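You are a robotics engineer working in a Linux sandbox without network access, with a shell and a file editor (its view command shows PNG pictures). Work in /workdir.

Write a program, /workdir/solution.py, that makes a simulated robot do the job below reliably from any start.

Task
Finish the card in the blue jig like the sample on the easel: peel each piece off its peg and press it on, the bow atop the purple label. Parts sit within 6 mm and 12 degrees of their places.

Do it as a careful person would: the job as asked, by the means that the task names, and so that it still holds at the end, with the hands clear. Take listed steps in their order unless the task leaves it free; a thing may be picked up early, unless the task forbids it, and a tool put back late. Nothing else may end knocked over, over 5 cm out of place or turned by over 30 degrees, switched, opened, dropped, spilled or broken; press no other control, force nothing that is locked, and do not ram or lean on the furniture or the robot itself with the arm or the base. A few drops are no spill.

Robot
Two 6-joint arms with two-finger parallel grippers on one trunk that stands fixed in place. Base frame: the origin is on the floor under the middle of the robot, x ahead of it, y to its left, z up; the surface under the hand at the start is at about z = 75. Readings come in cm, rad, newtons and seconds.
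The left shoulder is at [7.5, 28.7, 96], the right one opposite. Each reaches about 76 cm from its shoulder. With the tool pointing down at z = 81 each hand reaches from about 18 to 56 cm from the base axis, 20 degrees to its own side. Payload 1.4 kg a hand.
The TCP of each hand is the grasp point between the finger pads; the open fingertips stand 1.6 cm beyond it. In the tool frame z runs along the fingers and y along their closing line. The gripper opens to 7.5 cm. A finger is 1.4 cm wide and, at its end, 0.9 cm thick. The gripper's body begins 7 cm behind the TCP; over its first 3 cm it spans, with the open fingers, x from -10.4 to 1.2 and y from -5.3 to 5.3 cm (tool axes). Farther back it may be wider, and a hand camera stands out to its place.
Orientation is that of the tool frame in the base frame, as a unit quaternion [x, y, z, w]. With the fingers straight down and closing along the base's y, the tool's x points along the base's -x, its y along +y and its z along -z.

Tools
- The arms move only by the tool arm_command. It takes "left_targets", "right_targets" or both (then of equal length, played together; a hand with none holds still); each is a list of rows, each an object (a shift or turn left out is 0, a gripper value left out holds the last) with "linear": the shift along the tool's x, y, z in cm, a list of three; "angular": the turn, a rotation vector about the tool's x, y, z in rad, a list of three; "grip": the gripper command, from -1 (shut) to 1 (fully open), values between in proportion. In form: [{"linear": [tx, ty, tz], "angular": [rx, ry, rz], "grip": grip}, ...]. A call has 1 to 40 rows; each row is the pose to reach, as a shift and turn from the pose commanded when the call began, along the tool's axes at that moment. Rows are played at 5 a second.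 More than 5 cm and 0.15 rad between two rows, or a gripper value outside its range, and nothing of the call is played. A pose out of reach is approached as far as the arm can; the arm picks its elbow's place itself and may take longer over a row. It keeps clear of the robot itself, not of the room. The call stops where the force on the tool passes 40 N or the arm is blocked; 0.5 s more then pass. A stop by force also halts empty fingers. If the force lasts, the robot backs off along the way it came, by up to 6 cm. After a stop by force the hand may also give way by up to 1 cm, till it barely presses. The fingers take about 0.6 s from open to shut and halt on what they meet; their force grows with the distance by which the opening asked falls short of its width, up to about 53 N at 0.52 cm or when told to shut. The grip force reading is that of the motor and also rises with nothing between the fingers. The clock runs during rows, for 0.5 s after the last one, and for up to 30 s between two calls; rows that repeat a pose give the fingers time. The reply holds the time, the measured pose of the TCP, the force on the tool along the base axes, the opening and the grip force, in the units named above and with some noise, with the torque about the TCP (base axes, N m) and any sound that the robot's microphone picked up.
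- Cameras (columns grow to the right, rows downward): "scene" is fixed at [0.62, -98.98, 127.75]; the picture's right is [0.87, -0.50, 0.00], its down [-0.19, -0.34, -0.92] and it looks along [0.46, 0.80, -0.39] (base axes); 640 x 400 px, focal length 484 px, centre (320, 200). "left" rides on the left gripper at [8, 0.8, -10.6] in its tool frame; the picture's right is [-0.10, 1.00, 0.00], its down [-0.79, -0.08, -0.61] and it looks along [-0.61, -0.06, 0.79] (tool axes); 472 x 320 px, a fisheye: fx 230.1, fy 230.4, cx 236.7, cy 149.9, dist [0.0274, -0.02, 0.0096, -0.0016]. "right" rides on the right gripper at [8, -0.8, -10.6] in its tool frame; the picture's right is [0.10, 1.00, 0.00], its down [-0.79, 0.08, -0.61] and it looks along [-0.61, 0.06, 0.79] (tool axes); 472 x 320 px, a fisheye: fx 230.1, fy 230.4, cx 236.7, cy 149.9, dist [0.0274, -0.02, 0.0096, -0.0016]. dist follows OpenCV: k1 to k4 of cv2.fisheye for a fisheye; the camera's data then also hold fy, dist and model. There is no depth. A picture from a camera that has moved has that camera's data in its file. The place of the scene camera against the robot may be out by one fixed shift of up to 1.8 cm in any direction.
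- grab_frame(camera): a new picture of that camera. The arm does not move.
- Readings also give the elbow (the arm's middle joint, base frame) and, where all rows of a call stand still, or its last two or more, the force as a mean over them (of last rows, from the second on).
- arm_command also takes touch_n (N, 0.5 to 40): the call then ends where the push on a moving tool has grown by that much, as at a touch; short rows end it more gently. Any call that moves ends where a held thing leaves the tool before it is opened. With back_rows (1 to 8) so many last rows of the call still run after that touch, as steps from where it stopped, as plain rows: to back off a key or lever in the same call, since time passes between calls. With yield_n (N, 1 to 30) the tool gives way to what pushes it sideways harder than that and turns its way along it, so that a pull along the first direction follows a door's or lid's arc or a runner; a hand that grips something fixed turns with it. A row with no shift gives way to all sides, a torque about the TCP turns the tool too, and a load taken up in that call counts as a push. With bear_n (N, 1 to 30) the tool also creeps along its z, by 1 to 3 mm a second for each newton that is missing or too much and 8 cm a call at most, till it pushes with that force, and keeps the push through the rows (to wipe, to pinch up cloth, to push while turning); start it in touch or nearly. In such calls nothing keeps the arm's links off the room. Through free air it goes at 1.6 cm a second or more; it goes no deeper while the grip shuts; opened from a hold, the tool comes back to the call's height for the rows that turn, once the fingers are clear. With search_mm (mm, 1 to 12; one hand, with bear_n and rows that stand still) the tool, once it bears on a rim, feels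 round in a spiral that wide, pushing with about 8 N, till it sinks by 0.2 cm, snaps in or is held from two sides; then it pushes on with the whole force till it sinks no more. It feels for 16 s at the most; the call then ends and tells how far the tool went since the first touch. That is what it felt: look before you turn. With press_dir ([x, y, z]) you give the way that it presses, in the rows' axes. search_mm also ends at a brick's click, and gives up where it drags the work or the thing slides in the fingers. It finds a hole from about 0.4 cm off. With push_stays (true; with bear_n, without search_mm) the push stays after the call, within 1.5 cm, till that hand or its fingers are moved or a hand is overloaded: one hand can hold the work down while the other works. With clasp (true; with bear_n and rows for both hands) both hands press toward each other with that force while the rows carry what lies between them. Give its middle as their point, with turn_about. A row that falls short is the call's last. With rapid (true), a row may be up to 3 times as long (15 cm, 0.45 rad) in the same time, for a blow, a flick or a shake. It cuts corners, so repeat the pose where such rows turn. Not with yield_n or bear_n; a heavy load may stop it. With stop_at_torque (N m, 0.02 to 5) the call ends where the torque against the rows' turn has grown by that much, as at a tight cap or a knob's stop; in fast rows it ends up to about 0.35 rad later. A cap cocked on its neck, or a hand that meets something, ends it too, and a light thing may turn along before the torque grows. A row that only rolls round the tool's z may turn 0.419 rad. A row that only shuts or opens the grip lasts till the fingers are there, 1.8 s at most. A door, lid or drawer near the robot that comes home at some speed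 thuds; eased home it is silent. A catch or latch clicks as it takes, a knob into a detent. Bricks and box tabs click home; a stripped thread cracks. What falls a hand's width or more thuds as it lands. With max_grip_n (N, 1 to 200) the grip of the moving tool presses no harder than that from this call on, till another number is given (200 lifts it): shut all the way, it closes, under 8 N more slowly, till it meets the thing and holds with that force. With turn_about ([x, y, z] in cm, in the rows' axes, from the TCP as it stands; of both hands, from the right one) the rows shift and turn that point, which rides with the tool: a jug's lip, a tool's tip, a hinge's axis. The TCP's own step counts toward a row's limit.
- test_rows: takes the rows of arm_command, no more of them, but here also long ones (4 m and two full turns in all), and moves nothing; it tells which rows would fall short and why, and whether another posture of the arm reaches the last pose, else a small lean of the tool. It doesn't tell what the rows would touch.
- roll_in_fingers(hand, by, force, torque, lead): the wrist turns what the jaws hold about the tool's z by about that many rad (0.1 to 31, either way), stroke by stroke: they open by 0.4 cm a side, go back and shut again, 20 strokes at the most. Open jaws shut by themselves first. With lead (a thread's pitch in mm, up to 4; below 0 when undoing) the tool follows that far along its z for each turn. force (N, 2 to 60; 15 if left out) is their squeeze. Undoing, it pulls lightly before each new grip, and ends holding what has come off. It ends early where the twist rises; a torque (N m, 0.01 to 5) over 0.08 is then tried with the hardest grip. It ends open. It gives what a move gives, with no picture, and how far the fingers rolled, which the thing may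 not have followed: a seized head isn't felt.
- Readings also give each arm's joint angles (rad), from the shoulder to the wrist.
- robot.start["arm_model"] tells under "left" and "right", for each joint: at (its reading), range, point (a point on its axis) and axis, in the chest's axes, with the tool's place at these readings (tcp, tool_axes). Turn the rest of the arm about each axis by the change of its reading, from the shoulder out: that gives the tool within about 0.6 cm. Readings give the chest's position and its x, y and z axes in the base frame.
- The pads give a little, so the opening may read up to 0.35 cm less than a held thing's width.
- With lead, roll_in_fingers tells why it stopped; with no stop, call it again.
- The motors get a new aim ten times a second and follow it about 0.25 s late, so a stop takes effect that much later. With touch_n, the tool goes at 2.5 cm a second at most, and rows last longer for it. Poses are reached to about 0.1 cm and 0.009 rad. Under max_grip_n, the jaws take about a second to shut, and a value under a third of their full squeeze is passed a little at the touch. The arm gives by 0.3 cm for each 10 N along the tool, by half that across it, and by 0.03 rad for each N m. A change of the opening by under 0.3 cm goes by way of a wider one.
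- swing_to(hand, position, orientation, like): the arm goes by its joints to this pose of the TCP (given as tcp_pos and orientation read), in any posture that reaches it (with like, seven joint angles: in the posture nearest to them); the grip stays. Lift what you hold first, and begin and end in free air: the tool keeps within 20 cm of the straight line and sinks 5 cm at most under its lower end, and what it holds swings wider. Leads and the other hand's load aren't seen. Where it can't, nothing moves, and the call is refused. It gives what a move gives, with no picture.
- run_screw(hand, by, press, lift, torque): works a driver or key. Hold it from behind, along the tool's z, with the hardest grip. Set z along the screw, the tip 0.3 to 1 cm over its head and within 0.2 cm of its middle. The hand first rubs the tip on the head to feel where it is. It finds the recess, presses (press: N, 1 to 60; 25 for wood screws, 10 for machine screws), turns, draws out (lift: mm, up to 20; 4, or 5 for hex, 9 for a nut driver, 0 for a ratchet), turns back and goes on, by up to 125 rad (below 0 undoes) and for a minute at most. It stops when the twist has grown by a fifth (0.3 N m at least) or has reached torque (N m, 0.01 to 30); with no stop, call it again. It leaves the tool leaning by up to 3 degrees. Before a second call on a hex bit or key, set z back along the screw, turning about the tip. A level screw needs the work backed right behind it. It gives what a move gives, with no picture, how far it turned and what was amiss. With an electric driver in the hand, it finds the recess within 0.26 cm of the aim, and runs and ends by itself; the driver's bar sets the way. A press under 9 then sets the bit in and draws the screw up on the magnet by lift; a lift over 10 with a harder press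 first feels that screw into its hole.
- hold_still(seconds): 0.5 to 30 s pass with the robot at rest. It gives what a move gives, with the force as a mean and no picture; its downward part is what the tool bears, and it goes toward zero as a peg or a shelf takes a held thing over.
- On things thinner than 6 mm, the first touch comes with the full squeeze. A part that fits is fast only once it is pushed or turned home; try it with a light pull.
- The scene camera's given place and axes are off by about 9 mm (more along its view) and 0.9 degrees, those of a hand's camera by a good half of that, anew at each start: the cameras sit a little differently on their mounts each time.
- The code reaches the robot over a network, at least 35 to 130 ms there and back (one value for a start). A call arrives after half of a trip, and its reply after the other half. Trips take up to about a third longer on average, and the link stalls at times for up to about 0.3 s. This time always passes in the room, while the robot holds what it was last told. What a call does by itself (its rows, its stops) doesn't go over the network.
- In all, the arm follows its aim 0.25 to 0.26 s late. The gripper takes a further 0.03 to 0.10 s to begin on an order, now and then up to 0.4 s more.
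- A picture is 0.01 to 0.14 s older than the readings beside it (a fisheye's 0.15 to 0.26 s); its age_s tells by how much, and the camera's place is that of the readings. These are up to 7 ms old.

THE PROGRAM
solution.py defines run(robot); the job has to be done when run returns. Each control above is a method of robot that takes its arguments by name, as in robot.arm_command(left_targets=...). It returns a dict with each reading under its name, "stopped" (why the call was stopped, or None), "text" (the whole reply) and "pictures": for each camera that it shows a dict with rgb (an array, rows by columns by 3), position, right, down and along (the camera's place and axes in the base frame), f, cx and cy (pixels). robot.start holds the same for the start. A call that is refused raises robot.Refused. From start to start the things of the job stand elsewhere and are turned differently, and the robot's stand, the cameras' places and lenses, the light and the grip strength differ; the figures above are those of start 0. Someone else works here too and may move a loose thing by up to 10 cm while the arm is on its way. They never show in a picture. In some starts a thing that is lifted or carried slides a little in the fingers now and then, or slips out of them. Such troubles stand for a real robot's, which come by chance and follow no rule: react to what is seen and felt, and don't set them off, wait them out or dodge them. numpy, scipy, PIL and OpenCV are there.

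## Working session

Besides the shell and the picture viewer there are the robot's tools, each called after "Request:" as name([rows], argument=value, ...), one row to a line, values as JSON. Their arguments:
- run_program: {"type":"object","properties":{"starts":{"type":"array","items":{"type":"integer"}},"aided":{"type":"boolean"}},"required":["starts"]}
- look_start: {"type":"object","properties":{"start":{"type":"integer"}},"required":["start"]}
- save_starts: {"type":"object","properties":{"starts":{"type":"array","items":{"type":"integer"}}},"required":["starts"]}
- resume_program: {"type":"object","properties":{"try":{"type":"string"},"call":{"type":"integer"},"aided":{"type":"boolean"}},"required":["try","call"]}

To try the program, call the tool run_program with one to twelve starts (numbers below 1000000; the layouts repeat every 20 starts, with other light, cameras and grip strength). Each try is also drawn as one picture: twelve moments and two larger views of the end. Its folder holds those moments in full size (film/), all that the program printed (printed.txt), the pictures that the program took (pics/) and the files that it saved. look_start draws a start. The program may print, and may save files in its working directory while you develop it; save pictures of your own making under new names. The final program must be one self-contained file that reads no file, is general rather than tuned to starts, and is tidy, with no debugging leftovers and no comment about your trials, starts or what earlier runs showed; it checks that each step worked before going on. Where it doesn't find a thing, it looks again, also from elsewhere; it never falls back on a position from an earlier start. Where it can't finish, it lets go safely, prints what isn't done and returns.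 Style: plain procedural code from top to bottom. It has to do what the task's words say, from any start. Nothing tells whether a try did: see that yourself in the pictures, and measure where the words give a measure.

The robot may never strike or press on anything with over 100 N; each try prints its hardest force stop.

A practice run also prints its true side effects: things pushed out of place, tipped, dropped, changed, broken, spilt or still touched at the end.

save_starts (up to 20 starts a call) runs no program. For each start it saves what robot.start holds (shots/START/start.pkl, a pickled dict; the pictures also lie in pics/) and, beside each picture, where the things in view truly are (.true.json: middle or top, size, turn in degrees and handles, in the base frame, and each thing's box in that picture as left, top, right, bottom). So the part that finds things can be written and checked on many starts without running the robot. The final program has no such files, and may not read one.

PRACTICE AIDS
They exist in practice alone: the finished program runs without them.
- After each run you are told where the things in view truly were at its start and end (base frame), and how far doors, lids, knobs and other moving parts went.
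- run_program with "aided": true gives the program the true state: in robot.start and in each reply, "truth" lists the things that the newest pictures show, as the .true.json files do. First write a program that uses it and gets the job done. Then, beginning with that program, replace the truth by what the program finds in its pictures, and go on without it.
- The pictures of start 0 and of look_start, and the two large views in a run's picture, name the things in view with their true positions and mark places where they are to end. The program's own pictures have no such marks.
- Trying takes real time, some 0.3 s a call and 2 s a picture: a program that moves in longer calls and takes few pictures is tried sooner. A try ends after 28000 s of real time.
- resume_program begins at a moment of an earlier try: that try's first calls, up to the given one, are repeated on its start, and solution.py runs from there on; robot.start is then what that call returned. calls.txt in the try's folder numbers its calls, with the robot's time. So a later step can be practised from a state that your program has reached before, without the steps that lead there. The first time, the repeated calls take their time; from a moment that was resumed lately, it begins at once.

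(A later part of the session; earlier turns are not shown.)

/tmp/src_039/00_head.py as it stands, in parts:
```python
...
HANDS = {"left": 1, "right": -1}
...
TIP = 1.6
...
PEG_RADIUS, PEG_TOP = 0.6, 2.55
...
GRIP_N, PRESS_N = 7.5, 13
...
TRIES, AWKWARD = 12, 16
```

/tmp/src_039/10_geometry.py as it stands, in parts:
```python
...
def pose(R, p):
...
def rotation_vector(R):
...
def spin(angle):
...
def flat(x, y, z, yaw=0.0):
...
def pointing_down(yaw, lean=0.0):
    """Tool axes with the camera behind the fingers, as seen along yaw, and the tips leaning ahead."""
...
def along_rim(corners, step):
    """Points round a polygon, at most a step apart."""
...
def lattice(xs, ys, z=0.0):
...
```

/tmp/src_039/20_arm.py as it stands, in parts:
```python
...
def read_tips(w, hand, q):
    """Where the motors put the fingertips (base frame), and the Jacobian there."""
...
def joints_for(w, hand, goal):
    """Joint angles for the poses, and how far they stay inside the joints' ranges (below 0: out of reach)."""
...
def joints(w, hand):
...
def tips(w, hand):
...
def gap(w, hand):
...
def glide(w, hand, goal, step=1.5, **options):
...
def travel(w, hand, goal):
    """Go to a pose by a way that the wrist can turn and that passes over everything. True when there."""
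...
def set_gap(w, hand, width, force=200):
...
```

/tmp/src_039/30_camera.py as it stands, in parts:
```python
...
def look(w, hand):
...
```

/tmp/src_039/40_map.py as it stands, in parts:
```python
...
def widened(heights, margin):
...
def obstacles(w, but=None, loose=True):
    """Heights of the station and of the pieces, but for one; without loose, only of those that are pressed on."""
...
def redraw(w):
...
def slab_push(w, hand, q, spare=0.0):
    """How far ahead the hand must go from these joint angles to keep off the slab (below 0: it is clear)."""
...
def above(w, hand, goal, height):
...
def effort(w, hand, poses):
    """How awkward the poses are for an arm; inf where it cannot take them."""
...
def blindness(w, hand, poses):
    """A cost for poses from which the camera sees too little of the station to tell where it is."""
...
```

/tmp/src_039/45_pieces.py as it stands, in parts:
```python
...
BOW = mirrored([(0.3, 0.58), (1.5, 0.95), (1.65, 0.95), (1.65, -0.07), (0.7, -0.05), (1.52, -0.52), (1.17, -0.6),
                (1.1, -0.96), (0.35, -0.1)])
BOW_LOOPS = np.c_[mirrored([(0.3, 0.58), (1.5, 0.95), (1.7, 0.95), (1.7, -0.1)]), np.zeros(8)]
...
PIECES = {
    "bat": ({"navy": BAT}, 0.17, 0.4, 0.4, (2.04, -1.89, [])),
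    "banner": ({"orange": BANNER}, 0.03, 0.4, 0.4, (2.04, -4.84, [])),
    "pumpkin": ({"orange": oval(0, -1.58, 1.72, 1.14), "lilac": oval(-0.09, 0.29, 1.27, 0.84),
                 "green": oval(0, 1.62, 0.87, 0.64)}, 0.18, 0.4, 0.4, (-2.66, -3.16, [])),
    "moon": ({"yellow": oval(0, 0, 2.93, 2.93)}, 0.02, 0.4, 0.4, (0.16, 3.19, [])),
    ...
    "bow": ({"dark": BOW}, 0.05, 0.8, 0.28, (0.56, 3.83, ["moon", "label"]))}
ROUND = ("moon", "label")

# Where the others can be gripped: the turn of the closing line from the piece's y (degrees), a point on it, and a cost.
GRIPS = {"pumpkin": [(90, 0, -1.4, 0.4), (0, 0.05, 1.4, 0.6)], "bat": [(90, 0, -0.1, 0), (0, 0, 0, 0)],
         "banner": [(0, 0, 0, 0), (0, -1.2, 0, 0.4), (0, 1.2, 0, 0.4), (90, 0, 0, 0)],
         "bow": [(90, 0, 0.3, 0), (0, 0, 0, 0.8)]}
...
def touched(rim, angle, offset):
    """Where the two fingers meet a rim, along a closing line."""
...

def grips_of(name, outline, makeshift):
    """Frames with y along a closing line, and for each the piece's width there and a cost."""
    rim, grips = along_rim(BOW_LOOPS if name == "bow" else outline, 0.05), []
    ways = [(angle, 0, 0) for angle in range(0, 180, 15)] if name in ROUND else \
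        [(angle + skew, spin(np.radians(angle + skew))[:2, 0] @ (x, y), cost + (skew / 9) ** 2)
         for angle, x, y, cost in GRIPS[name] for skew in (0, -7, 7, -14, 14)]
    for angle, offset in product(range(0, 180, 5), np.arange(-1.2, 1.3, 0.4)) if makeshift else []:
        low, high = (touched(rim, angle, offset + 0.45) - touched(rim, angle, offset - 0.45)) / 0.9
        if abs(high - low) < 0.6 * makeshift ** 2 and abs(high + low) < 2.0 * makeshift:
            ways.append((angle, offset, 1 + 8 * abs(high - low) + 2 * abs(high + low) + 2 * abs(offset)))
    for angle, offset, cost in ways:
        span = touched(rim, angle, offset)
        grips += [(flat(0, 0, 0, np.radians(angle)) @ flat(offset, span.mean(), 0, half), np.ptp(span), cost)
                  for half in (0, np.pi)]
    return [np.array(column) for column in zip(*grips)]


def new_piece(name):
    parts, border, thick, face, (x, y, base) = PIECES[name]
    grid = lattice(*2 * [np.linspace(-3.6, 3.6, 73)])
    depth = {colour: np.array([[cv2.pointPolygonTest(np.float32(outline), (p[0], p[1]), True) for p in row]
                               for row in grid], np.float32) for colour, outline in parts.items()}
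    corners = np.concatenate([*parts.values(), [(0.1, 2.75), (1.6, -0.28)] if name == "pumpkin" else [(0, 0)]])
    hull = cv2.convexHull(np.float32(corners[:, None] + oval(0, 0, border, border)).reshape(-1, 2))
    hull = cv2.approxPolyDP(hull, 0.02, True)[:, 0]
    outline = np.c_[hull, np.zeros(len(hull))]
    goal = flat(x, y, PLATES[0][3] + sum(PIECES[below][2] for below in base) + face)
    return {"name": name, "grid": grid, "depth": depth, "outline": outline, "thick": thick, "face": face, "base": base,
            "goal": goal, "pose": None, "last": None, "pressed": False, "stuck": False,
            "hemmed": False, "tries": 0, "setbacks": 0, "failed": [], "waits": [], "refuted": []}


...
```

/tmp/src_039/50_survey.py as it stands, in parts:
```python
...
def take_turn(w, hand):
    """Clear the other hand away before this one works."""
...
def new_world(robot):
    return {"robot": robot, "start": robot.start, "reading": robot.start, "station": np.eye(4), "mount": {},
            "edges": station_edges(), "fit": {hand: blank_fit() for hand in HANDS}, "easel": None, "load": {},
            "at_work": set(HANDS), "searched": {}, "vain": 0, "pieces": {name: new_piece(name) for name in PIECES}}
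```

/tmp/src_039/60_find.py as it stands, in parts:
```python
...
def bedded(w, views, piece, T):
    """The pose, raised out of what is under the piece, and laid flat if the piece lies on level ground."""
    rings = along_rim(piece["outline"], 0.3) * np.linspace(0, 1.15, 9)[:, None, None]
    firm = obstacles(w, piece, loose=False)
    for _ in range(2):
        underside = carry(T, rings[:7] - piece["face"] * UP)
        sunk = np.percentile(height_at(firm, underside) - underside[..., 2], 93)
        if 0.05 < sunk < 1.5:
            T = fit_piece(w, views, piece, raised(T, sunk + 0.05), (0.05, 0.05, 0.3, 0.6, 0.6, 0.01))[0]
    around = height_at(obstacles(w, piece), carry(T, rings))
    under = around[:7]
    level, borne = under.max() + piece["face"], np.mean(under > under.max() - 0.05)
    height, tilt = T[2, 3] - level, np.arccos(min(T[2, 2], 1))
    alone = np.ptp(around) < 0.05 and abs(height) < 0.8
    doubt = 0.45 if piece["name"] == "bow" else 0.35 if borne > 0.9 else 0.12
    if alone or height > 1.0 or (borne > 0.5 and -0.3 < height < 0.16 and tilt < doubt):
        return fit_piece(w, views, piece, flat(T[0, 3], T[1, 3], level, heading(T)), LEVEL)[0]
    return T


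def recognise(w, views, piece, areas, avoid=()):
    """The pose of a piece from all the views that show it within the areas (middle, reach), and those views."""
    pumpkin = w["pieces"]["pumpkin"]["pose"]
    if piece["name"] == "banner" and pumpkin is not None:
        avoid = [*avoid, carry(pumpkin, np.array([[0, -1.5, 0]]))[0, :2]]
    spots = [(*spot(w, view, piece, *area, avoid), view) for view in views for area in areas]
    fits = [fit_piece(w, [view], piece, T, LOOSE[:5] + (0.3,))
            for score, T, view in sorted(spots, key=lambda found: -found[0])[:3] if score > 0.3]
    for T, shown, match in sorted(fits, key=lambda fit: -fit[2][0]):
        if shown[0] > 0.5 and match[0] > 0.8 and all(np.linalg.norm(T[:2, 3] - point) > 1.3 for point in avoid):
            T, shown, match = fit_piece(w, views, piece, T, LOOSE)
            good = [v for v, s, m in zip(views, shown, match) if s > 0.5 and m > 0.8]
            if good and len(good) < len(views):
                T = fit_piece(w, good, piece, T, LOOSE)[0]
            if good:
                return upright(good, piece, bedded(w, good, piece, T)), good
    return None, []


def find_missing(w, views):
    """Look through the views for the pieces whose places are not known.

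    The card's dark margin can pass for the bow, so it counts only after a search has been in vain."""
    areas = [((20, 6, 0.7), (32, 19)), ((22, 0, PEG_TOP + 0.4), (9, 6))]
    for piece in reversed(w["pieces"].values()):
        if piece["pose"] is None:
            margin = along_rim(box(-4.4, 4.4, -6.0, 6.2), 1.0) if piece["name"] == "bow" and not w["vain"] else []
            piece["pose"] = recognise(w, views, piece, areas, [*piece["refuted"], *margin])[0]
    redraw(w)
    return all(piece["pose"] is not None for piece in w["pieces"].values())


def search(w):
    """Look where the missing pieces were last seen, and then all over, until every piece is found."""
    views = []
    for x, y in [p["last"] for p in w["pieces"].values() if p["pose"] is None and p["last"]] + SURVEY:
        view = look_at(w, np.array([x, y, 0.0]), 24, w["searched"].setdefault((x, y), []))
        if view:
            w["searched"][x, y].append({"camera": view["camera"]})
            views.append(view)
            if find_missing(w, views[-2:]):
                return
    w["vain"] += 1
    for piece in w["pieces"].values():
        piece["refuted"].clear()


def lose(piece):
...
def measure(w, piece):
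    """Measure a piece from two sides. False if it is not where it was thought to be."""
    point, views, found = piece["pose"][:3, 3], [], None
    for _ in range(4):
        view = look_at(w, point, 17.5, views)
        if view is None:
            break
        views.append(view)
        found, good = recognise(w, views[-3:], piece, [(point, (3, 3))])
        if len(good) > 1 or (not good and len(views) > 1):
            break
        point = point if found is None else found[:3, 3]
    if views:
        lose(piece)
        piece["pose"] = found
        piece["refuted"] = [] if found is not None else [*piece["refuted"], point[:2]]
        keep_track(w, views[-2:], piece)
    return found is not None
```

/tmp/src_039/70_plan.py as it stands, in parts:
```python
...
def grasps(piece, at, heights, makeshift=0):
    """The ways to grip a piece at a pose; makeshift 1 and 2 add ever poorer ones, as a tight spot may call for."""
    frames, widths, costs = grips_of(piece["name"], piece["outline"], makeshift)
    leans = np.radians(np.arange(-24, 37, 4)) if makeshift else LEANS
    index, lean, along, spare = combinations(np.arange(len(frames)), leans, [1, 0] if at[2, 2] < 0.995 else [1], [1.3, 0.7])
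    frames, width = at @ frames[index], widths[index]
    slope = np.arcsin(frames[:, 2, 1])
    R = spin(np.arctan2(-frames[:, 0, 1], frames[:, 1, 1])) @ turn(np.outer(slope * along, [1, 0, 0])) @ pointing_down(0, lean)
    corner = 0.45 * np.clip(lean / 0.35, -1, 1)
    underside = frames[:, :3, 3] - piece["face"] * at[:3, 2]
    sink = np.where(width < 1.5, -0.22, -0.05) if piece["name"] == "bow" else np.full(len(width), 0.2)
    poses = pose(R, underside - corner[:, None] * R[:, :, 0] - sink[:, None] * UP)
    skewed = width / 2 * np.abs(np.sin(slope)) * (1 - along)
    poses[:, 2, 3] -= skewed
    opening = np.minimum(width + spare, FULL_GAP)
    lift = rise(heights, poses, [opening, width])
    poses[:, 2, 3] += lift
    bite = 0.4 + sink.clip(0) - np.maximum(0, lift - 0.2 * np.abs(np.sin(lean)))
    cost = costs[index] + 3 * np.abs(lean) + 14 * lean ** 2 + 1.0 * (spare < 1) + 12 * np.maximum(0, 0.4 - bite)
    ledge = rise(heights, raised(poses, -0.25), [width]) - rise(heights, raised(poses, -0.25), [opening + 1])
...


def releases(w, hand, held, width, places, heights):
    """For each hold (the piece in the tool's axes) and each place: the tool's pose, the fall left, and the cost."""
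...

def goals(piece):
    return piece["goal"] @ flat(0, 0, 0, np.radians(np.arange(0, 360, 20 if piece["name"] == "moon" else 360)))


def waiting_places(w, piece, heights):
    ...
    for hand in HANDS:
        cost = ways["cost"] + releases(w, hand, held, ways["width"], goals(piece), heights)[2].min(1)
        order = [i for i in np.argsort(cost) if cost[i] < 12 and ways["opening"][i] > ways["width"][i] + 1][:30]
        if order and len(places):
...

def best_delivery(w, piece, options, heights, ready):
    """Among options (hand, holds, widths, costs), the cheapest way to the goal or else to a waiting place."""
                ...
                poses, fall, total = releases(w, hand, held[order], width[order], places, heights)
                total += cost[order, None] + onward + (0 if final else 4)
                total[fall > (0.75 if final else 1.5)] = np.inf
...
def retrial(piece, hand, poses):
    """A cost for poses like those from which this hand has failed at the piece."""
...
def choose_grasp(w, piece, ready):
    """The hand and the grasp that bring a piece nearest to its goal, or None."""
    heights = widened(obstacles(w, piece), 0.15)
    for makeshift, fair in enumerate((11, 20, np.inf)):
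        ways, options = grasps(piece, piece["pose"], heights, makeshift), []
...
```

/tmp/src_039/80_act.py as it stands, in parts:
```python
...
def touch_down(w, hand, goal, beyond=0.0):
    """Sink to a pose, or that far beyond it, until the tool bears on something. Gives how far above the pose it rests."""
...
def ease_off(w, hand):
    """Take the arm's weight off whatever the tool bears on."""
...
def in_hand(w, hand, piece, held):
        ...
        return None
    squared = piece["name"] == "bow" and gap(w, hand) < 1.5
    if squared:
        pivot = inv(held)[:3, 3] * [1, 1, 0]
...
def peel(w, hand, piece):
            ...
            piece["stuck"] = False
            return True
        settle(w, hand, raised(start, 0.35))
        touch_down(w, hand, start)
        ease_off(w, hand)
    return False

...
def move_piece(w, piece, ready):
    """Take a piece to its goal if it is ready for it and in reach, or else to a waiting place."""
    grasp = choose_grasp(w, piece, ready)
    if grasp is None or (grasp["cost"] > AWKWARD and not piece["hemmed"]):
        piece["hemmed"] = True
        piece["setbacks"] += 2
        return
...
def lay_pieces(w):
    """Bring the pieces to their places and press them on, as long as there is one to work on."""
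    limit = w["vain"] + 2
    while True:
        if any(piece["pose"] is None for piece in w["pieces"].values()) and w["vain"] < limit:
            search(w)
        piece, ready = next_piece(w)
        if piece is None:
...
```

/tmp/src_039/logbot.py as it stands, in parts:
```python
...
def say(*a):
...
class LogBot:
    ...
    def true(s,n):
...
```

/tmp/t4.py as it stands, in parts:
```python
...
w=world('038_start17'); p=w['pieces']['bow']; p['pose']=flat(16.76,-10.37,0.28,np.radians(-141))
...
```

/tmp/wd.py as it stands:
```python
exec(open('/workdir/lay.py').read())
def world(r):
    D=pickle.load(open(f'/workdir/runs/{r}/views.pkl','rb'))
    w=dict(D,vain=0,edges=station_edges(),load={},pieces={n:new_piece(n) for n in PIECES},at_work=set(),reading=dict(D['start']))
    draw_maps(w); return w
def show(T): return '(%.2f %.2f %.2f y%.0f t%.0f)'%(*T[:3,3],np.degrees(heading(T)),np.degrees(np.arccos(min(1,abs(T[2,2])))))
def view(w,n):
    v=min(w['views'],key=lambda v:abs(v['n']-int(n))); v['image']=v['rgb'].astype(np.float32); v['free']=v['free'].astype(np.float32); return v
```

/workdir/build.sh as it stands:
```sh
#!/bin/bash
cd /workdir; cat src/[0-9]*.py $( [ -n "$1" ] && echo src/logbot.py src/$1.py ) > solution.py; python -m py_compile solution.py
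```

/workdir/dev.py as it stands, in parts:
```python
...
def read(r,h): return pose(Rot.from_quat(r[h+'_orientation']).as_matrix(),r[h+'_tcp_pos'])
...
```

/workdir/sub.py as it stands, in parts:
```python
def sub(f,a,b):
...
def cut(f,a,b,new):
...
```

```bash
cd /workdir; cat > /tmp/p.py <<'E'
from sub import *
cut('src/45_pieces.py','def grips_of(','def new_piece(','''def grips_of(name, outline, makeshift):
    """Frames with y along a closing line, and for each the piece's width there and a cost.

    With makeshift 1 any two nearly parallel sides will do, with makeshift 2 any line near the piece's middle."""
    if name == "bow":
        outline = np.c_[BOW, np.zeros(len(BOW))] if makeshift == 2 else BOW_LOOPS
    rim, grips = along_rim(outline, 0.05), []
    ways = [(angle, 0, 0) for angle in range(0, 180, 15)] if name in ROUND else \\
        [(angle + skew, spin(np.radians(angle + skew))[:2, 0] @ (x, y), cost + (skew / 9) ** 2)
         for angle, x, y, cost in GRIPS[name] for skew in (0, -7, 7, -14, 14)]
    if makeshift == 1:
        for angle, offset in product(range(0, 180, 5), np.arange(-1.2, 1.3, 0.4)):
            low, high = (touched(rim, angle, offset + 0.45) - touched(rim, angle, offset - 0.45)) / 0.9
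            if abs(high - low) < 0.6 and abs(high + low) < 2.0:
                ways.append((angle, offset, 1 + 8 * abs(high - low) + 2 * abs(high + low) + 2 * abs(offset)))
    if makeshift == 2:
        ways += [(angle, offset, AWKWARD + 15 * abs(offset)) for angle in range(0, 180, 8) for offset in np.arange(-1, 1.1, 0.2)]
    for angle, offset, cost in ways:
        span = touched(rim, angle, offset)
        grips += [(flat(0, 0, 0, np.radians(angle)) @ flat(offset, span.mean(), 0, half), np.ptp(span), cost)
                  for half in (0, np.pi)]
    return [np.array(column) for column in zip(*grips)]


''')
sub('src/70_plan.py','''    """The ways to grip a piece at a pose; makeshift 1 and 2 add ever poorer ones, as a tight spot may call for."""''','''    """The ways to grip a piece at a pose; with makeshift, also the poorer ones that a tight spot may call for."""''')
cut('src/70_plan.py','''    heights = widened(obstacles(w, piece), 0.15)
    for makeshift''',None,'''    heights, found = widened(obstacles(w, piece), 0.15), []
    for makeshift, fair in enumerate((11, 20, np.inf)):
        ways, options = grasps(piece, piece["pose"], heights, makeshift), []
        for hand in HANDS if len(ways["cost"]) else []:
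            cost = ways["cost"] + effort(w, hand, ways["pose"]) + 0.5 * blindness(w, hand, ways["pose"])
            cost += retrial(piece, hand, ways["pose"])
            options.append((hand, inv(ways["pose"]) @ piece["pose"], ways["width"], cost))
        best = best_delivery(w, piece, options, heights, ready)
        if best:
            found.append({key: values[best["index"]] for key, values in ways.items()} | best)
            if best["cost"] < fair:
                break
    return min(found, key=lambda grasp: grasp["cost"], default=None)
''')
sub('src/70_plan.py','''np.where(width < 1.5, -0.22, -0.05)''','''np.where(width < KNOT, -0.22, -0.05)''')
sub('src/70_plan.py','''        cost = ways["cost"] + releases(w, hand, held, ways["width"], goals(piece), heights)[2].min(1)
''','''        cost = ways["cost"] + wobble(ways["width"]) + releases(w, hand, held, ways["width"], goals(piece), heights)[2].min(1)
''')
sub('src/70_plan.py','''onward + (0 if final else 4)''','''onward + (wobble(width[order, None]) if final else 4)''')
sub('src/70_plan.py','''def goals(piece):''','''def wobble(width):
    """A cost for bringing the bow to its goal by the knot, where it can turn between the pads."""
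    return 6.0 * (width < KNOT)


def goals(piece):''')
sub('src/45_pieces.py','''ROUND = ("moon", "label")
''','''ROUND = ("moon", "label")
# Only the bow, held across its knot or a loop, is narrower than this.
KNOT = 1.4
''')
sub('src/80_act.py','''    squared = piece["name"] == "bow" and gap(w, hand) < 1.5
''','''    squared = piece["name"] == "bow" and gap(w, hand) < KNOT
''')
sub('src/80_act.py','''    """Take a piece to its goal if it is ready for it and in reach, or else to a waiting place."""
''','''    """Take a piece to its goal if it is ready for it and in reach, or else to a waiting place.

    A bow that lies aslant shifts as it is gripped, so it is first laid flat."""
    ready = ready and (piece["name"] != "bow" or piece["pose"][2, 2] > 0.99)
''')
sub('src/60_find.py','''    doubt = 0.45 if piece["name"] == "bow" else 0.35 if borne > 0.9 else 0.12
    if alone or height > 1.0 or (borne > 0.5 and -0.3 < height < 0.16 and tilt < doubt):''','''    doubt, most = (0.45, 0.4) if piece["name"] == "bow" else (0.35 if borne > 0.9 else 0.12, 0.16)
    if alone or height > 1.0 or (borne > 0.5 and -0.3 < height < most and tilt < doubt):''')
sub('src/60_find.py','''    """Look through the views for the pieces whose places are not known.

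    The card's dark margin can pass for the bow, so it counts only after a search has been in vain."""''','''    """Look through the views for the pieces whose places are not known. The card's dark margin could pass for the bow."""''')
sub('src/60_find.py',''' if piece["name"] == "bow" and not w["vain"] else []''',''' if piece["name"] == "bow" else []''')
sub('src/60_find.py','''                return
    w["vain"] += 1
    for piece in w["pieces"].values():
        piece["refuted"].clear()
''','''                return True
    for piece in w["pieces"].values():
        piece["refuted"].clear()
    return False
''')
sub('src/50_survey.py',''' "vain": 0,''','')
sub('src/80_act.py','''    limit = w["vain"] + 2
    while True:
        if any(piece["pose"] is None for piece in w["pieces"].values()) and w["vain"] < limit:
            search(w)
''','''    vain_searches = 0
    while True:
        if any(piece["pose"] is None for piece in w["pieces"].values()) and vain_searches < 2:
            vain_searches += not search(w)
''')
E
PYTHONPATH=. python /tmp/p.py; sed -i '/^for r in/,/break$/d' /tmp/t4.py; python /tmp/t4.py 2>&1 | sed 's/np.float64//g';  awk '/^MEASURE bow try 1/{f=1} f' runs/039_start17/log.txt | grep -E '^(MEASURE|SEARCH|  found|   look|   fit)' | cut -c1-130 | head -70; grep -m3 'found bow' runs/039_start17/log.txt
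```

```text
22.801818132400513 None
MEASURE bow try 1 False None true(16.9 -10.4 0.4 y-139 t0)  #308
SEARCH ['bow']
   look #311 l agree 392/173 (18.19 1.28 7.08 y-45 t30) rest [-0.14  0.19 -0.23 -0.19  0.05  0.08]
   look #314 l agree 236/98 (20.01 7.02 11.32 y-120 t19) rest [ 0.19  0.4  -0.13 -0.08  0.09 -0.05]
   look #318 r agree 310/128 (31.29 -5.13 10.69 y-60 t0) rest [-0.03 -0.28  0.06 -0.22  0.06  0.08]
   fit bow (-1.22 -2.54 1.66 y-32 t21) [0.93] [0.57]
  found bow (-1.22 -2.54 1.66 y-32 t21) true(16.9 -10.4 0.4 y-139 t0)
   look #321 r agree 316/140 (2.01 2.02 3.75 y-135 t30) rest [ 0.34 -0.03 -0.08  0.07 -0.11  0.01]
   look #324 r agree 333/181 (-0.71 -0.18 6.21 y-120 t10) rest [-0.17  0.03 -0.11 -0.15 -0.09 -0.37]
MEASURE bow try 2 False None true(16.9 -10.4 0.4 y-139 t0)  #324
SEARCH ['bow']
   look #327 r agree 417/188 (3.15 2.48 8.51 y-135 t30) rest [ 0.33 -0.14 -0.08 -0.03  0.    0.01]
   look #330 r agree 384/196 (20.63 6.64 10.66 y-44 t20) rest [-0.22 -0.19  0.44 -0.24  0.12  0.07]
   look #333 r agree 321/141 (25.22 -1.20 9.42 y-120 t10) rest [ 0.54 -0.23 -0.12 -0.07  0.02  0.08]
   look #336 r agree 354/151 (4.79 -4.84 10.35 y29 t8) rest [-1.15 -0.83  0.04 -0.11 -0.14 -0.38]
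   look #339 r agree 385/250 (35.14 9.03 11.00 y15 t20) rest [-0.04 -0.97 -0.12  0.02  0.17  0.35]
   look #342 r agree 372/179 (26.15 -2.56 9.55 y-60 t10) rest [-0.11 -0.03  0.09 -0.14 -0.06  0.01]
   look #345 r agree 321/146 (7.39 7.30 10.93 y-60 t10) rest [-0.5  -0.    0.03 -0.17 -0.08 -0.07]
   look #348 r agree 346/164 (38.33 4.15 9.45 y-61 t19) rest [ 0.44 -0.79 -0.41  0.03  0.24  0.07]
   look #351 r agree 290/123 (23.35 18.91 10.70 y-60 t0) rest [ 0.4   0.05 -0.25 -0.01  0.08  0.11]
   look #354 r agree 248/114 (9.52 16.02 11.05 y-44 t9) rest [-0.37  0.17  0.22 -0.26  0.13  0.13]
   look #358 l agree 298/127 (-2.70 12.21 11.34 y-90 t1) rest [-0.45 -0.25 -0.15 -0.11 -0.26  0.3 ]
   look #362 r agree 249/106 (40.45 15.11 11.07 y-75 t1) rest [ 0.86 -0.54 -0.09 -0.08  0.12  0.36]
  found bow None true(16.9 -10.4 0.4 y-139 t0)
   look #365 r agree 393/174 (3.62 5.34 6.91 y-134 t30) rest [ 0.4  -0.35  0.05 -0.06  0.08  0.13]
   look #368 r agree 378/192 (-0.26 1.77 8.78 y-120 t10) rest [-0.33 -0.07  0.05 -0.23 -0.05 -0.37]
SEARCH ['bow']
   look #371 r agree 354/174 (-1.80 -2.69 10.62 y-120 t10) rest [-0.38  0.07 -0.29 -0.22 -0.03 -0.5 ]
   look #374 r agree 395/231 (21.97 9.00 10.90 y30 t19) rest [-0.54 -0.49  0.17 -0.07  0.2   0.13]
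   look #377 r agree 450/271 (34.37 1.21 9.50 y1 t20) rest [-0.19 -0.76 -0.07 -0.01  0.13  0.12]
   look #381 l agree 394/183 (3.90 -5.37 11.35 y150 t9) rest [ 0.27 -0.5  -0.   -0.15  0.12 -0.17]
   fit bow (16.67 -10.39 0.28 y-140 t0) [0.93] [0.82]
  found bow (16.67 -10.39 0.28 y-140 t0) true(16.9 -10.4 0.4 y-139 t0)
   look #384 l agree 320/124 (15.92 -4.25 2.51 y-76 t30) rest [-0.01 -0.16 -0.09  0.04  0.07  0.02]
   fit bow (16.76 -10.35 0.37 y-140 t3) [0.72] [0.88]
   fit bow (16.76 -10.38 0.28 y-141 t0) [0.74] [0.87]
   look #387 l agree 260/119 (22.05 -3.71 2.44 y-75 t21) rest [ 0.09  0.06 -0.28 -0.1   0.03 -0.04]
   fit bow (16.76 -10.35 0.42 y-140 t8) [0.7] [0.89]
   fit bow (16.77 -10.38 0.28 y-140 t0) [0.73] [0.88]
   look #390 l agree 336/152 (13.26 -3.71 2.33 y-105 t20) rest [ 0.01  0.01 -0.07  0.03 -0.01 -0.01]
MEASURE bow try 3 True (16.77 -10.37 0.28 y-140 t0) true(16.9 -10.4 0.4 y-139 t0) miss 21.61 140 #390
   look #393 l agree 319/124 (15.93 -4.26 2.35 y-75 t29) rest [-0.08 -0.16 -0.1  -0.01 -0.   -0.01]
   fit bow (16.77 -10.37 0.28 y-141 t0) [0.74] [0.87]
   look #396 l agree 261/117 (22.16 -3.61 2.63 y-75 t21) rest [ 0.07 -0.02 -0.16 -0.02  0.03 -0.  ]
   fit bow (16.77 -10.34 0.38 y-140 t5) [0.72] [0.88]
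   fit bow (16.77 -10.36 0.28 y-141 t0) [0.75] [0.86]
   look #399 l agree 337/152 (13.34 -3.85 2.32 y-105 t20) rest [ 0.11  0.01  0.04  0.08  0.02 -0.06]
   fit bow (16.76 -10.35 0.39 y-140 t4) [0.73] [0.87]
   fit bow (16.78 -10.37 0.28 y-140 t0) [0.74] [0.87]
   look #402 l agree 271/122 (21.75 -3.27 2.37 y-75 t20) rest [ 0.09 -0.04  0.03  0.11  0.07 -0.05]
   fit bow (0.33 -6.42 1.26 y-1 t8) [0.98] [0.82]
MEASURE bow try 4 False (0.33 -6.42 1.26 y-1 t8) true(16.9 -10.4 0.4 y-139 t0)  #402
   look #405 l agree 439/190 (1.60 -0.21 3.30 y-90 t30) rest [-0.31 -0.31  0.3   0.17 -0.07  0.06]
   look #408 l agree 268/126 (-2.31 -3.97 6.82 y-30 t10) rest [-0.47 -0.08  0.26 -0.02  0.07  0.02]
   fit bow (3.53 -6.29 1.36 y3 t13) [1.] [0.81]
MEASURE bow try 5 False (3.53 -6.29 1.36 y3 t13) true(16.9 -10.4 0.4 y-139 t0)  #408
   look #411 l agree 427/187 (3.03 0.04 3.77 y-75 t29) rest [-0.34 -0.25  0.01  0.03 -0.11  0.06]
   look #414 l agree 387/189 (3.24 -2.33 6.29 y-75 t0) rest [-0.14 -0.07 -0.1  -0.15  0.11  0.03]
MEASURE bow try 6 False None true(16.9 -10.4 0.4 y-139 t0)  #414
SEARCH ['bow']
   look #417 l agree 586/284 (2.91 2.05 8.47 y-75 t29) rest [-0.47 -0.42  0.08  0.08 -0.11  0.08]
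   look #420 l agree 282/135 (16.63 7.83 10.86 y-180 t30) rest [ 0.49  0.11 -0.03 -0.07  0.08 -0.  ]
   look #423 l agree 151/62 (29.52 -5.30 10.70 y150 t29) rest [ 0.7  -0.33 -0.13 -0.28  0.04 -0.28]
   look #426 l agree 421/206 (10.02 0.11 10.02 y120 t20) rest [-0.   -0.39 -0.01 -0.13 -0.07  0.03]
   fit bow (-4.67 -3.11 1.47 y-105 t17) [1.] [0.75]
   fit bow (-4.60 -3.24 1.64 y-107 t17) [1.] [0.77]
  found bow (-4.60 -3.24 1.64 y-107 t17) true(16.9 -10.4 0.4 y-139 t0)
   look #429 l agree 250/113 (1.45 -2.25 3.70 y-164 t30) rest [ 0.16 -0.36  0.45  0.2   0.08 -0.16]
   look #432 l agree 310/174 (-1.33 -2.37 7.07 y-150 t10) rest [ 0.12 -0.17 -0.07 -0.06 -0.07 -0.03]
MEASURE bow try 7 False None true(16.9 -10.4 0.4 y-139 t0)  #432
  found bow (16.73 -10.36 0.28 y-144 t0) true(16.8 -10.4 0.4 y-139 t0)
  found bow (-1.22 -2.54 1.66 y-32 t21) true(16.9 -10.4 0.4 y-139 t0)
  found bow None true(16.9 -10.4 0.4 y-139 t0)
```

```bash
cd /workdir; cat > /tmp/p.py <<'E'
from sub import *
sub('src/70_plan.py','''    bite = 0.4 + sink.clip(0) - np.maximum''','''    bite = min(piece["thick"], 0.62) + sink - np.maximum''')
sub('src/60_find.py','''recognise(w, views[-3:], piece,''','''recognise(w, views, piece,''')
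cut('src/60_find.py','def find_missing(','    redraw(w)','''def find_missing(w, views):
    """Look through the views for the pieces whose places are not known. The bare, dark card could pass for the bow."""
    areas = [((20, 6, 0.7), (32, 19)), ((22, 0, PEG_TOP + 0.4), (9, 6))]
    card = lattice(np.linspace(-4.5, 4.5, 7), np.linspace(-6, 6, 9))[..., :2].reshape(-1, 2)
    bare = card[np.linalg.norm(card - PIECES["moon"][4][:2], axis=1) > 4]
    for piece in reversed(w["pieces"].values()):
        if piece["pose"] is None:
            avoid = piece["refuted"] + list(bare) * (piece["name"] == "bow")
            piece["pose"] = recognise(w, views, piece, areas, avoid)[0]
''')
E
PYTHONPATH=. python /tmp/p.py; cat > /tmp/t5.py <<'E'
exec(open('/tmp/wd.py').read())
w=world('039_start37'); p=w['pieces']['bow']; p['pose']=flat(16.76,-10.37,0.28,np.radians(-141))
for n in ('bat','banner','pumpkin','moon','label'): w['pieces'][n].update(pose=w['pieces'][n]['goal'],pressed=True)
redraw(w); H=widened(obstacles(w,p),0.15)
ways=grasps(p,p['pose'],H,2); print(len(ways['cost']))
for hand in HANDS:
    q,room=joints_for(w,hand,ways['pose']); push=slab_push(w,hand,q); e=effort(w,hand,ways['pose'])
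    k=np.where(room>0,push,9); 
    for i in np.argsort(k)[:8]: print(hand,show(ways['pose'][i]),'w%.1f/%.1f c%.1f push %.2f room %.2f eff %.1f'%(ways['width'][i],ways['opening'][i],ways['cost'][i],push[i],room[i],e[i]))
E
python /tmp/t5.py
```

```text
9822
left (17.69 -9.46 0.39 y-85 t8) w1.5/2.2 c34.1 push 0.47 room 0.74 eff inf
left (17.69 -9.46 0.39 y-85 t8) w1.5/2.8 c33.1 push 0.47 room 0.74 eff inf
left (17.81 -9.77 0.39 y-93 t16) w1.7/2.4 c34.1 push 0.47 room 0.60 eff inf
left (17.81 -9.77 0.39 y-93 t16) w1.7/3.0 c33.1 push 0.47 room 0.60 eff inf
left (17.82 -9.69 0.19 y-93 t12) w1.7/3.0 c32.2 push 0.48 room 0.65 eff inf
left (17.82 -9.69 0.19 y-93 t12) w1.7/2.4 c33.2 push 0.48 room 0.65 eff inf
left (17.70 -9.96 0.39 y-93 t16) w1.9/2.6 c31.1 push 0.67 room 0.60 eff inf
left (17.70 -9.96 0.39 y-93 t16) w1.9/3.2 c30.1 push 0.67 room 0.60 eff inf
right (17.69 -9.46 0.39 y-85 t8) w1.5/2.8 c33.1 push 0.36 room 0.40 eff inf
right (17.69 -9.46 0.39 y-85 t8) w1.5/2.2 c34.1 push 0.36 room 0.40 eff inf
right (17.68 -9.38 0.09 y-85 t4) w1.5/2.2 c32.3 push 0.57 room 0.35 eff inf
right (17.68 -9.38 0.09 y-85 t4) w1.5/2.8 c31.3 push 0.57 room 0.35 eff inf
right (16.93 -9.73 0.39 y-85 t8) w3.3/4.6 c30.1 push 0.64 room 0.42 eff inf
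right (16.93 -9.73 0.39 y-85 t8) w3.3/4.0 c31.1 push 0.64 room 0.42 eff inf
right (17.81 -9.77 0.39 y-93 t16) w1.7/2.4 c34.1 push 0.71 room 0.43 eff inf
right (17.81 -9.77 0.39 y-93 t16) w1.7/3.0 c33.1 push 0.71 room 0.43 eff inf
```

```bash
cd /workdir; cat > src/deep.py <<'E'
def finish_card(w):
    search(w); p=w['pieces']['bow']
    if p['pose'] is None: return
    if not measure(w,p): return
    hand='left'; take_turn(w,hand)
    G=pose(pointing_down(-np.pi/2,np.radians(-14)),[17.75,-9.95,0.3])
    say('push',slab_push(w,hand,joints_for(w,hand,G)[0]), 'read',read_tips(w,hand,joints_for(w,hand,G)[0])[0][:3,3])
    travel(w,hand,above(w,hand,G,3.2)); set_gap(w,hand,3.2); look(w,hand)
    glide(w,hand,above(w,hand,G,1.5),0.6); look(w,hand); glide(w,hand,above(w,hand,G,0.8),0.6)
    for dy in (0,):
        here=read_tips(w,hand,joints(w,hand))[0]@flat(0,0,-TIP); rows=[]
        for dy in np.arange(0.9,-1.1,-0.15):
            T=inv(here)@read_tips(w,hand,joints_for(w,hand,flat(0,dy,0)@G)[0])[0]@flat(0,0,-TIP)
            rows.append({'linear':T[:3,3].tolist(),'angular':rotation_vector(T[:3,:3]).tolist()})
        say(w['robot'].test_rows(left_targets=rows)['text'][:700])
    touch_down(w,hand,G); touch_down(w,hand,G); ease_off(w,hand)
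    say('read',read_tips(w,hand,joints(w,hand))[0][:3,3])
    set_gap(w,hand,0,GRIP_N)
    glide(w,hand,above(w,hand,tips(w,hand),2.2),0.4); look(w,hand)
    say('RESULT',gap(w,hand),w['robot'].true('bow'))
    if gap(w,hand)>0.3:
        glide(w,hand,pose(pointing_down(-np.pi/2,np.radians(-14)),[18,0,4]),1.0); look(w,hand)
        say('RESULT',gap(w,hand),w['robot'].true('bow'),show(tips(w,hand)))
E
./build.sh deep
```

```text
(no output)
```

Request:
run_program(starts=[17,37,57,77], aided=true)

```text
start 17: the program ran to its end; ended at 138 s after 61 calls; force stops 0; side effects: none; picture: runs/040_start17/film.png
truly, at the start (base frame, cm): moon sticker middle [38.8, -12.0, 75.2], turned 23.0 degrees; round label sticker middle [17.4, -16.8, 75.6], turned -122.0 degrees; pumpkin sticker middle [24.3, 2.5, 75.6], turned -121.0 degrees; bat sticker middle [38.0, -3.4, 75.2], turned 40.0 degrees; banner sticker middle [36.0, -24.4, 75.2], turned -93.0 degrees; ribbon bow middle [16.1, -5.8, 75.4], turned 131.0 degrees; bare black card middle [26.5, 11.0, 75.7], turned -90.0 degrees; glue stick cap middle [45.0, 9.5, 82.8], turned 90.0 degrees; glue stick middle [45.0, 9.5, 79.0], turned 90.0 degrees; sample easel middle [24.9, 25.8, 82.5], turned -86.0 degrees; punch lever middle [52.8, -8.5, 80.4], turned to -0.0 degrees (shut 0.0, open 17.0); tablet middle [56.5, -37.4, 75.8], turned 90.0 degrees; circle punch middle [53.0, -8.5, 77.3], turned 90.0 degrees; purple card strip middle [57.0, 0.5, 75.0], turned 93.0 degrees; burnisher middle [63.0, -22.1, 75.2], turned 90.0 degrees
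truly, at the end (base frame, cm): moon sticker middle [38.8, -12.0, 75.2], turned 23.0 degrees; round label sticker middle [17.4, -16.8, 75.6], turned -122.0 degrees; pumpkin sticker middle [24.3, 2.5, 75.6], turned -121.0 degrees; bat sticker middle [38.0, -3.4, 75.2], turned 40.0 degrees; banner sticker middle [36.0, -24.4, 75.2], turned -93.0 degrees; ribbon bow middle [16.1, -5.8, 75.4], turned 131.0 degrees; sample easel middle [24.9, 25.8, 82.5], turned -86.0 degrees; tablet middle [56.5, -37.4, 75.8], turned 90.0 degrees; glue stick cap middle [45.0, 9.5, 82.8], turned 90.0 degrees; bare black card middle [26.5, 11.0, 75.7], turned -90.0 degrees; glue stick middle [45.0, 9.5, 79.0], turned 90.0 degrees; punch lever middle [52.8, -8.5, 80.4], turned to -0.0 degrees (shut 0.0, open 17.0); bare acrylic block middle [59.9, -57.1, 75.9], turned 130.0 degrees; press crank middle [71.0, 30.9, 88.2], turned to 0.0 degrees (shut 0.0, open 1440.0); circle punch middle [53.0, -8.5, 77.3], turned 90.0 degrees; burnisher middle [63.0, -22.1, 75.2], turned 90.0 degrees
truly, parts that move: punch lever turns from 0 (shut) to 17 (open) degrees: -0 at the start, -0 to -0 on the way, -0 at the end; steel roller turns from -10 (shut) to 1100 (open) degrees: 0 at the start, 0 to 0 on the way, 0 at the end; press crank turns from 0 (shut) to 1440 (open) degrees: 0 at the start, 0 to 0 on the way, 0 at the end; tablet power key slides from 0 (shut) to 2 (open) mm: -0 at the start, -0 to -0 on the way, -0 at the end
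Not done: bat, banner, pumpkin, moon, label, bow

start 37: the program ran to its end; ended at 152 s after 65 calls; force stops 0; side effects: none; picture: runs/040_start37/film.png
truly, at the start (base frame, cm): moon sticker middle [38.8, -12.0, 75.2], turned 23.0 degrees; round label sticker middle [17.4, -16.8, 75.6], turned -122.0 degrees; pumpkin sticker middle [24.3, 2.5, 75.6], turned -121.0 degrees; bat sticker middle [38.0, -3.4, 75.2], turned 40.0 degrees; banner sticker middle [36.0, -24.4, 75.2], turned -93.0 degrees; ribbon bow middle [16.1, -5.8, 75.4], turned 131.0 degrees; bare black card middle [26.5, 11.0, 75.7], turned -90.0 degrees; glue stick cap middle [45.0, 9.5, 82.8], turned 90.0 degrees; sample easel middle [25.1, 25.4, 82.5], turned -86.0 degrees; glue stick middle [45.0, 9.5, 79.0], turned 90.0 degrees; tablet middle [56.5, -37.4, 75.8], turned 90.0 degrees; punch lever middle [52.8, -8.5, 80.4], turned to -0.0 degrees (shut 0.0, open 17.0); circle punch middle [53.0, -8.5, 77.3], turned 90.0 degrees; purple card strip middle [57.0, 0.5, 75.0], turned 93.0 degrees; burnisher middle [63.0, -22.1, 75.2], turned 90.0 degrees
truly, at the end (base frame, cm): moon sticker middle [38.8, -12.0, 75.2], turned 23.0 degrees; round label sticker middle [17.4, -16.8, 75.6], turned -122.0 degrees; pumpkin sticker middle [24.3, 2.5, 75.6], turned -121.0 degrees; bat sticker middle [38.0, -3.4, 75.2], turned 40.0 degrees; banner sticker middle [36.0, -24.4, 75.2], turned -93.0 degrees; ribbon bow middle [16.1, -5.8, 75.4], turned 131.0 degrees; sample easel middle [25.1, 25.4, 82.5], turned -86.0 degrees; tablet middle [56.5, -37.4, 75.8], turned 90.0 degrees; glue stick cap middle [45.0, 9.5, 82.8], turned 90.0 degrees; bare black card middle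 [26.5, 11.0, 75.7], turned -90.0 degrees; glue stick middle [45.0, 9.5, 79.0], turned 90.0 degrees; punch lever middle [52.8, -8.5, 80.4], turned to -0.0 degrees (shut 0.0, open 17.0); press crank middle [71.0, 30.9, 88.2], turned to 0.0 degrees (shut 0.0, open 1440.0); bare acrylic block middle [59.9, -57.1, 75.9], turned 130.0 degrees; circle punch middle [53.0, -8.5, 77.3], turned 90.0 degrees; burnisher middle [63.0, -22.1, 75.2], turned 90.0 degrees
truly, parts that move: punch lever turns from 0 (shut) to 17 (open) degrees: -0 at the start, -0 to -0 on the way, -0 at the end; steel roller turns from -10 (shut) to 1100 (open) degrees: 0 at the start, 0 to 0 on the way, 0 at the end; press crank turns from 0 (shut) to 1440 (open) degrees: 0 at the start, 0 to 0 on the way, 0 at the end; tablet power key slides from 0 (shut) to 2 (open) mm: -0 at the start, -0 to -0 on the way, -0 at the end
Not done: bat, banner, pumpkin, moon, label, bow

start 57: the program ran to its end; ended at 131 s after 54 calls; force stops 0; side effects: none; picture: runs/040_start57/film.png
truly, at the start (base frame, cm): moon sticker middle [38.8, -12.0, 75.2], turned 23.0 degrees; round label sticker middle [17.4, -16.8, 75.6], turned -122.0 degrees; pumpkin sticker middle [24.3, 2.5, 75.6], turned -121.0 degrees; bat sticker middle [38.0, -3.4, 75.2], turned 40.0 degrees; banner sticker middle [36.0, -24.4, 75.2], turned -93.0 degrees; ribbon bow middle [16.1, -5.8, 75.4], turned 131.0 degrees; bare black card middle [26.5, 11.0, 75.7], turned -90.0 degrees; glue stick cap middle [45.0, 9.5, 82.8], turned 90.0 degrees; sample easel middle [25.0, 25.8, 82.5], turned -86.0 degrees; glue stick middle [45.0, 9.5, 79.0], turned 90.0 degrees; tablet middle [56.5, -37.4, 75.8],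 turned 90.0 degrees; punch lever middle [52.8, -8.5, 80.4], turned to -0.0 degrees (shut 0.0, open 17.0); circle punch middle [53.0, -8.5, 77.3], turned 90.0 degrees; purple card strip middle [57.0, 0.5, 75.0], turned 93.0 degrees; burnisher middle [63.0, -22.1, 75.2], turned 90.0 degrees
truly, at the end (base frame, cm): moon sticker middle [38.8, -12.0, 75.2], turned 23.0 degrees; round label sticker middle [17.4, -16.8, 75.6], turned -122.0 degrees; pumpkin sticker middle [24.3, 2.5, 75.6], turned -121.0 degrees; bat sticker middle [38.0, -3.4, 75.2], turned 40.0 degrees; banner sticker middle [36.0, -24.4, 75.2], turned -93.0 degrees; ribbon bow middle [16.1, -5.8, 75.4], turned 131.0 degrees; sample easel middle [25.0, 25.8, 82.5], turned -86.0 degrees; tablet middle [56.5, -37.4, 75.8], turned 90.0 degrees; tablet power key middle [53.0, -23.7, 75.8], slid to -0.0 (shut 0.0, open 0.2); glue stick cap middle [45.0, 9.5, 82.8], turned 90.0 degrees; bare black card middle [26.5, 11.0, 75.7], turned -90.0 degrees; glue stick middle [45.0, 9.5, 79.0], turned 90.0 degrees; punch lever middle [52.8, -8.5, 80.4], turned to -0.0 degrees (shut 0.0, open 17.0); press crank middle [71.0, 30.9, 88.2], turned to 0.0 degrees (shut 0.0, open 1440.0); bare acrylic block middle [59.9, -57.1, 75.9], turned 130.0 degrees; circle punch middle [53.0, -8.5, 77.3], turned 90.0 degrees
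truly, parts that move: punch lever turns from 0 (shut) to 17 (open) degrees: -0 at the start, -0 to -0 on the way, -0 at the end; steel roller turns from -10 (shut) to 1100 (open) degrees: 0 at the start, 0 to 0 on the way, 0 at the end; press crank turns from 0 (shut) to 1440 (open) degrees: 0 at the start, 0 to 0 on the way, 0 at the end; tablet power key slides from 0 (shut) to 2 (open) mm: -0 at the start, -0 to -0 on the way, -0 at the end
Not done: bat, banner, pumpkin, moon, label, bow

start 77: the program ran to its end; ended at 104 s after 42 calls; force stops 0; side effects: none; picture: runs/040_start77/film.png
truly, at the start (base frame, cm): moon sticker middle [38.8, -12.0, 75.2], turned 23.0 degrees; round label sticker middle [17.4, -16.8, 75.6], turned -122.0 degrees; pumpkin sticker middle [24.3, 2.5, 75.6], turned -121.0 degrees; bat sticker middle [38.0, -3.4, 75.2], turned 40.0 degrees; banner sticker middle [36.0, -24.4, 75.2], turned -93.0 degrees; ribbon bow middle [16.1, -5.8, 75.4], turned 131.0 degrees; bare black card middle [26.5, 11.0, 75.7], turned -90.0 degrees; glue stick cap middle [45.0, 9.5, 82.8], turned 90.0 degrees; glue stick middle [45.0, 9.5, 79.0], turned 90.0 degrees; sample easel middle [25.0, 25.5, 82.5], turned -86.0 degrees; punch lever middle [52.8, -8.5, 80.4], turned to -0.0 degrees (shut 0.0, open 17.0); circle punch middle [53.0, -8.5, 77.3], turned 90.0 degrees; tablet middle [56.5, -37.4, 75.8], turned 90.0 degrees; purple card strip middle [57.0, 0.5, 75.0], turned 93.0 degrees; burnisher middle [63.0, -22.1, 75.2], turned 90.0 degrees; clear tool cap middle [67.2, -26.4, 75.9], turned -13.0 degrees
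truly, at the end (base frame, cm): moon sticker middle [38.8, -12.0, 75.2], turned 23.0 degrees; round label sticker middle [17.4, -16.8, 75.6], turned -122.0 degrees; pumpkin sticker middle [24.3, 2.5, 75.6], turned -121.0 degrees; bat sticker middle [38.0, -3.4, 75.2], turned 40.0 degrees; banner sticker middle [36.0, -24.4, 75.2], turned -93.0 degrees; ribbon bow middle [16.1, -5.8, 75.4], turned 131.0 degrees; sample easel middle [25.0, 25.5, 82.5], turned -86.0 degrees; tablet middle [56.5, -37.4, 75.8], turned 90.0 degrees; tablet power key middle [53.0, -23.7, 75.8], slid to -0.0 (shut 0.0, open 0.2); glue stick cap middle [45.0, 9.5, 82.8], turned 90.0 degrees; bare black card middle [26.5, 11.0, 75.7], turned -90.0 degrees; glue stick middle [45.0, 9.5, 79.0], turned 90.0 degrees; punch lever middle [52.8, -8.5, 80.4], turned to -0.0 degrees (shut 0.0, open 17.0); press crank middle [71.0, 30.9, 88.2], turned to 0.0 degrees (shut 0.0, open 1440.0); bare acrylic block middle [59.9, -57.1, 75.9], turned 130.0 degrees; circle punch middle [53.0, -8.5, 77.3], turned 90.0 degrees
truly, parts that move: punch lever turns from 0 (shut) to 17 (open) degrees: -0 at the start, -0 to -0 on the way, -0 at the end; steel roller turns from -10 (shut) to 1100 (open) degrees: 0 at the start, 0 to 0 on the way, 0 at the end; press crank turns from 0 (shut) to 1440 (open) degrees: 0 at the start, 0 to 0 on the way, 0 at the end; tablet power key slides from 0 (shut) to 2 (open) mm: -0 at the start, -0 to -0 on the way, -0 at the end
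Not done: bat, banner, pumpkin, moon, label, bow
```

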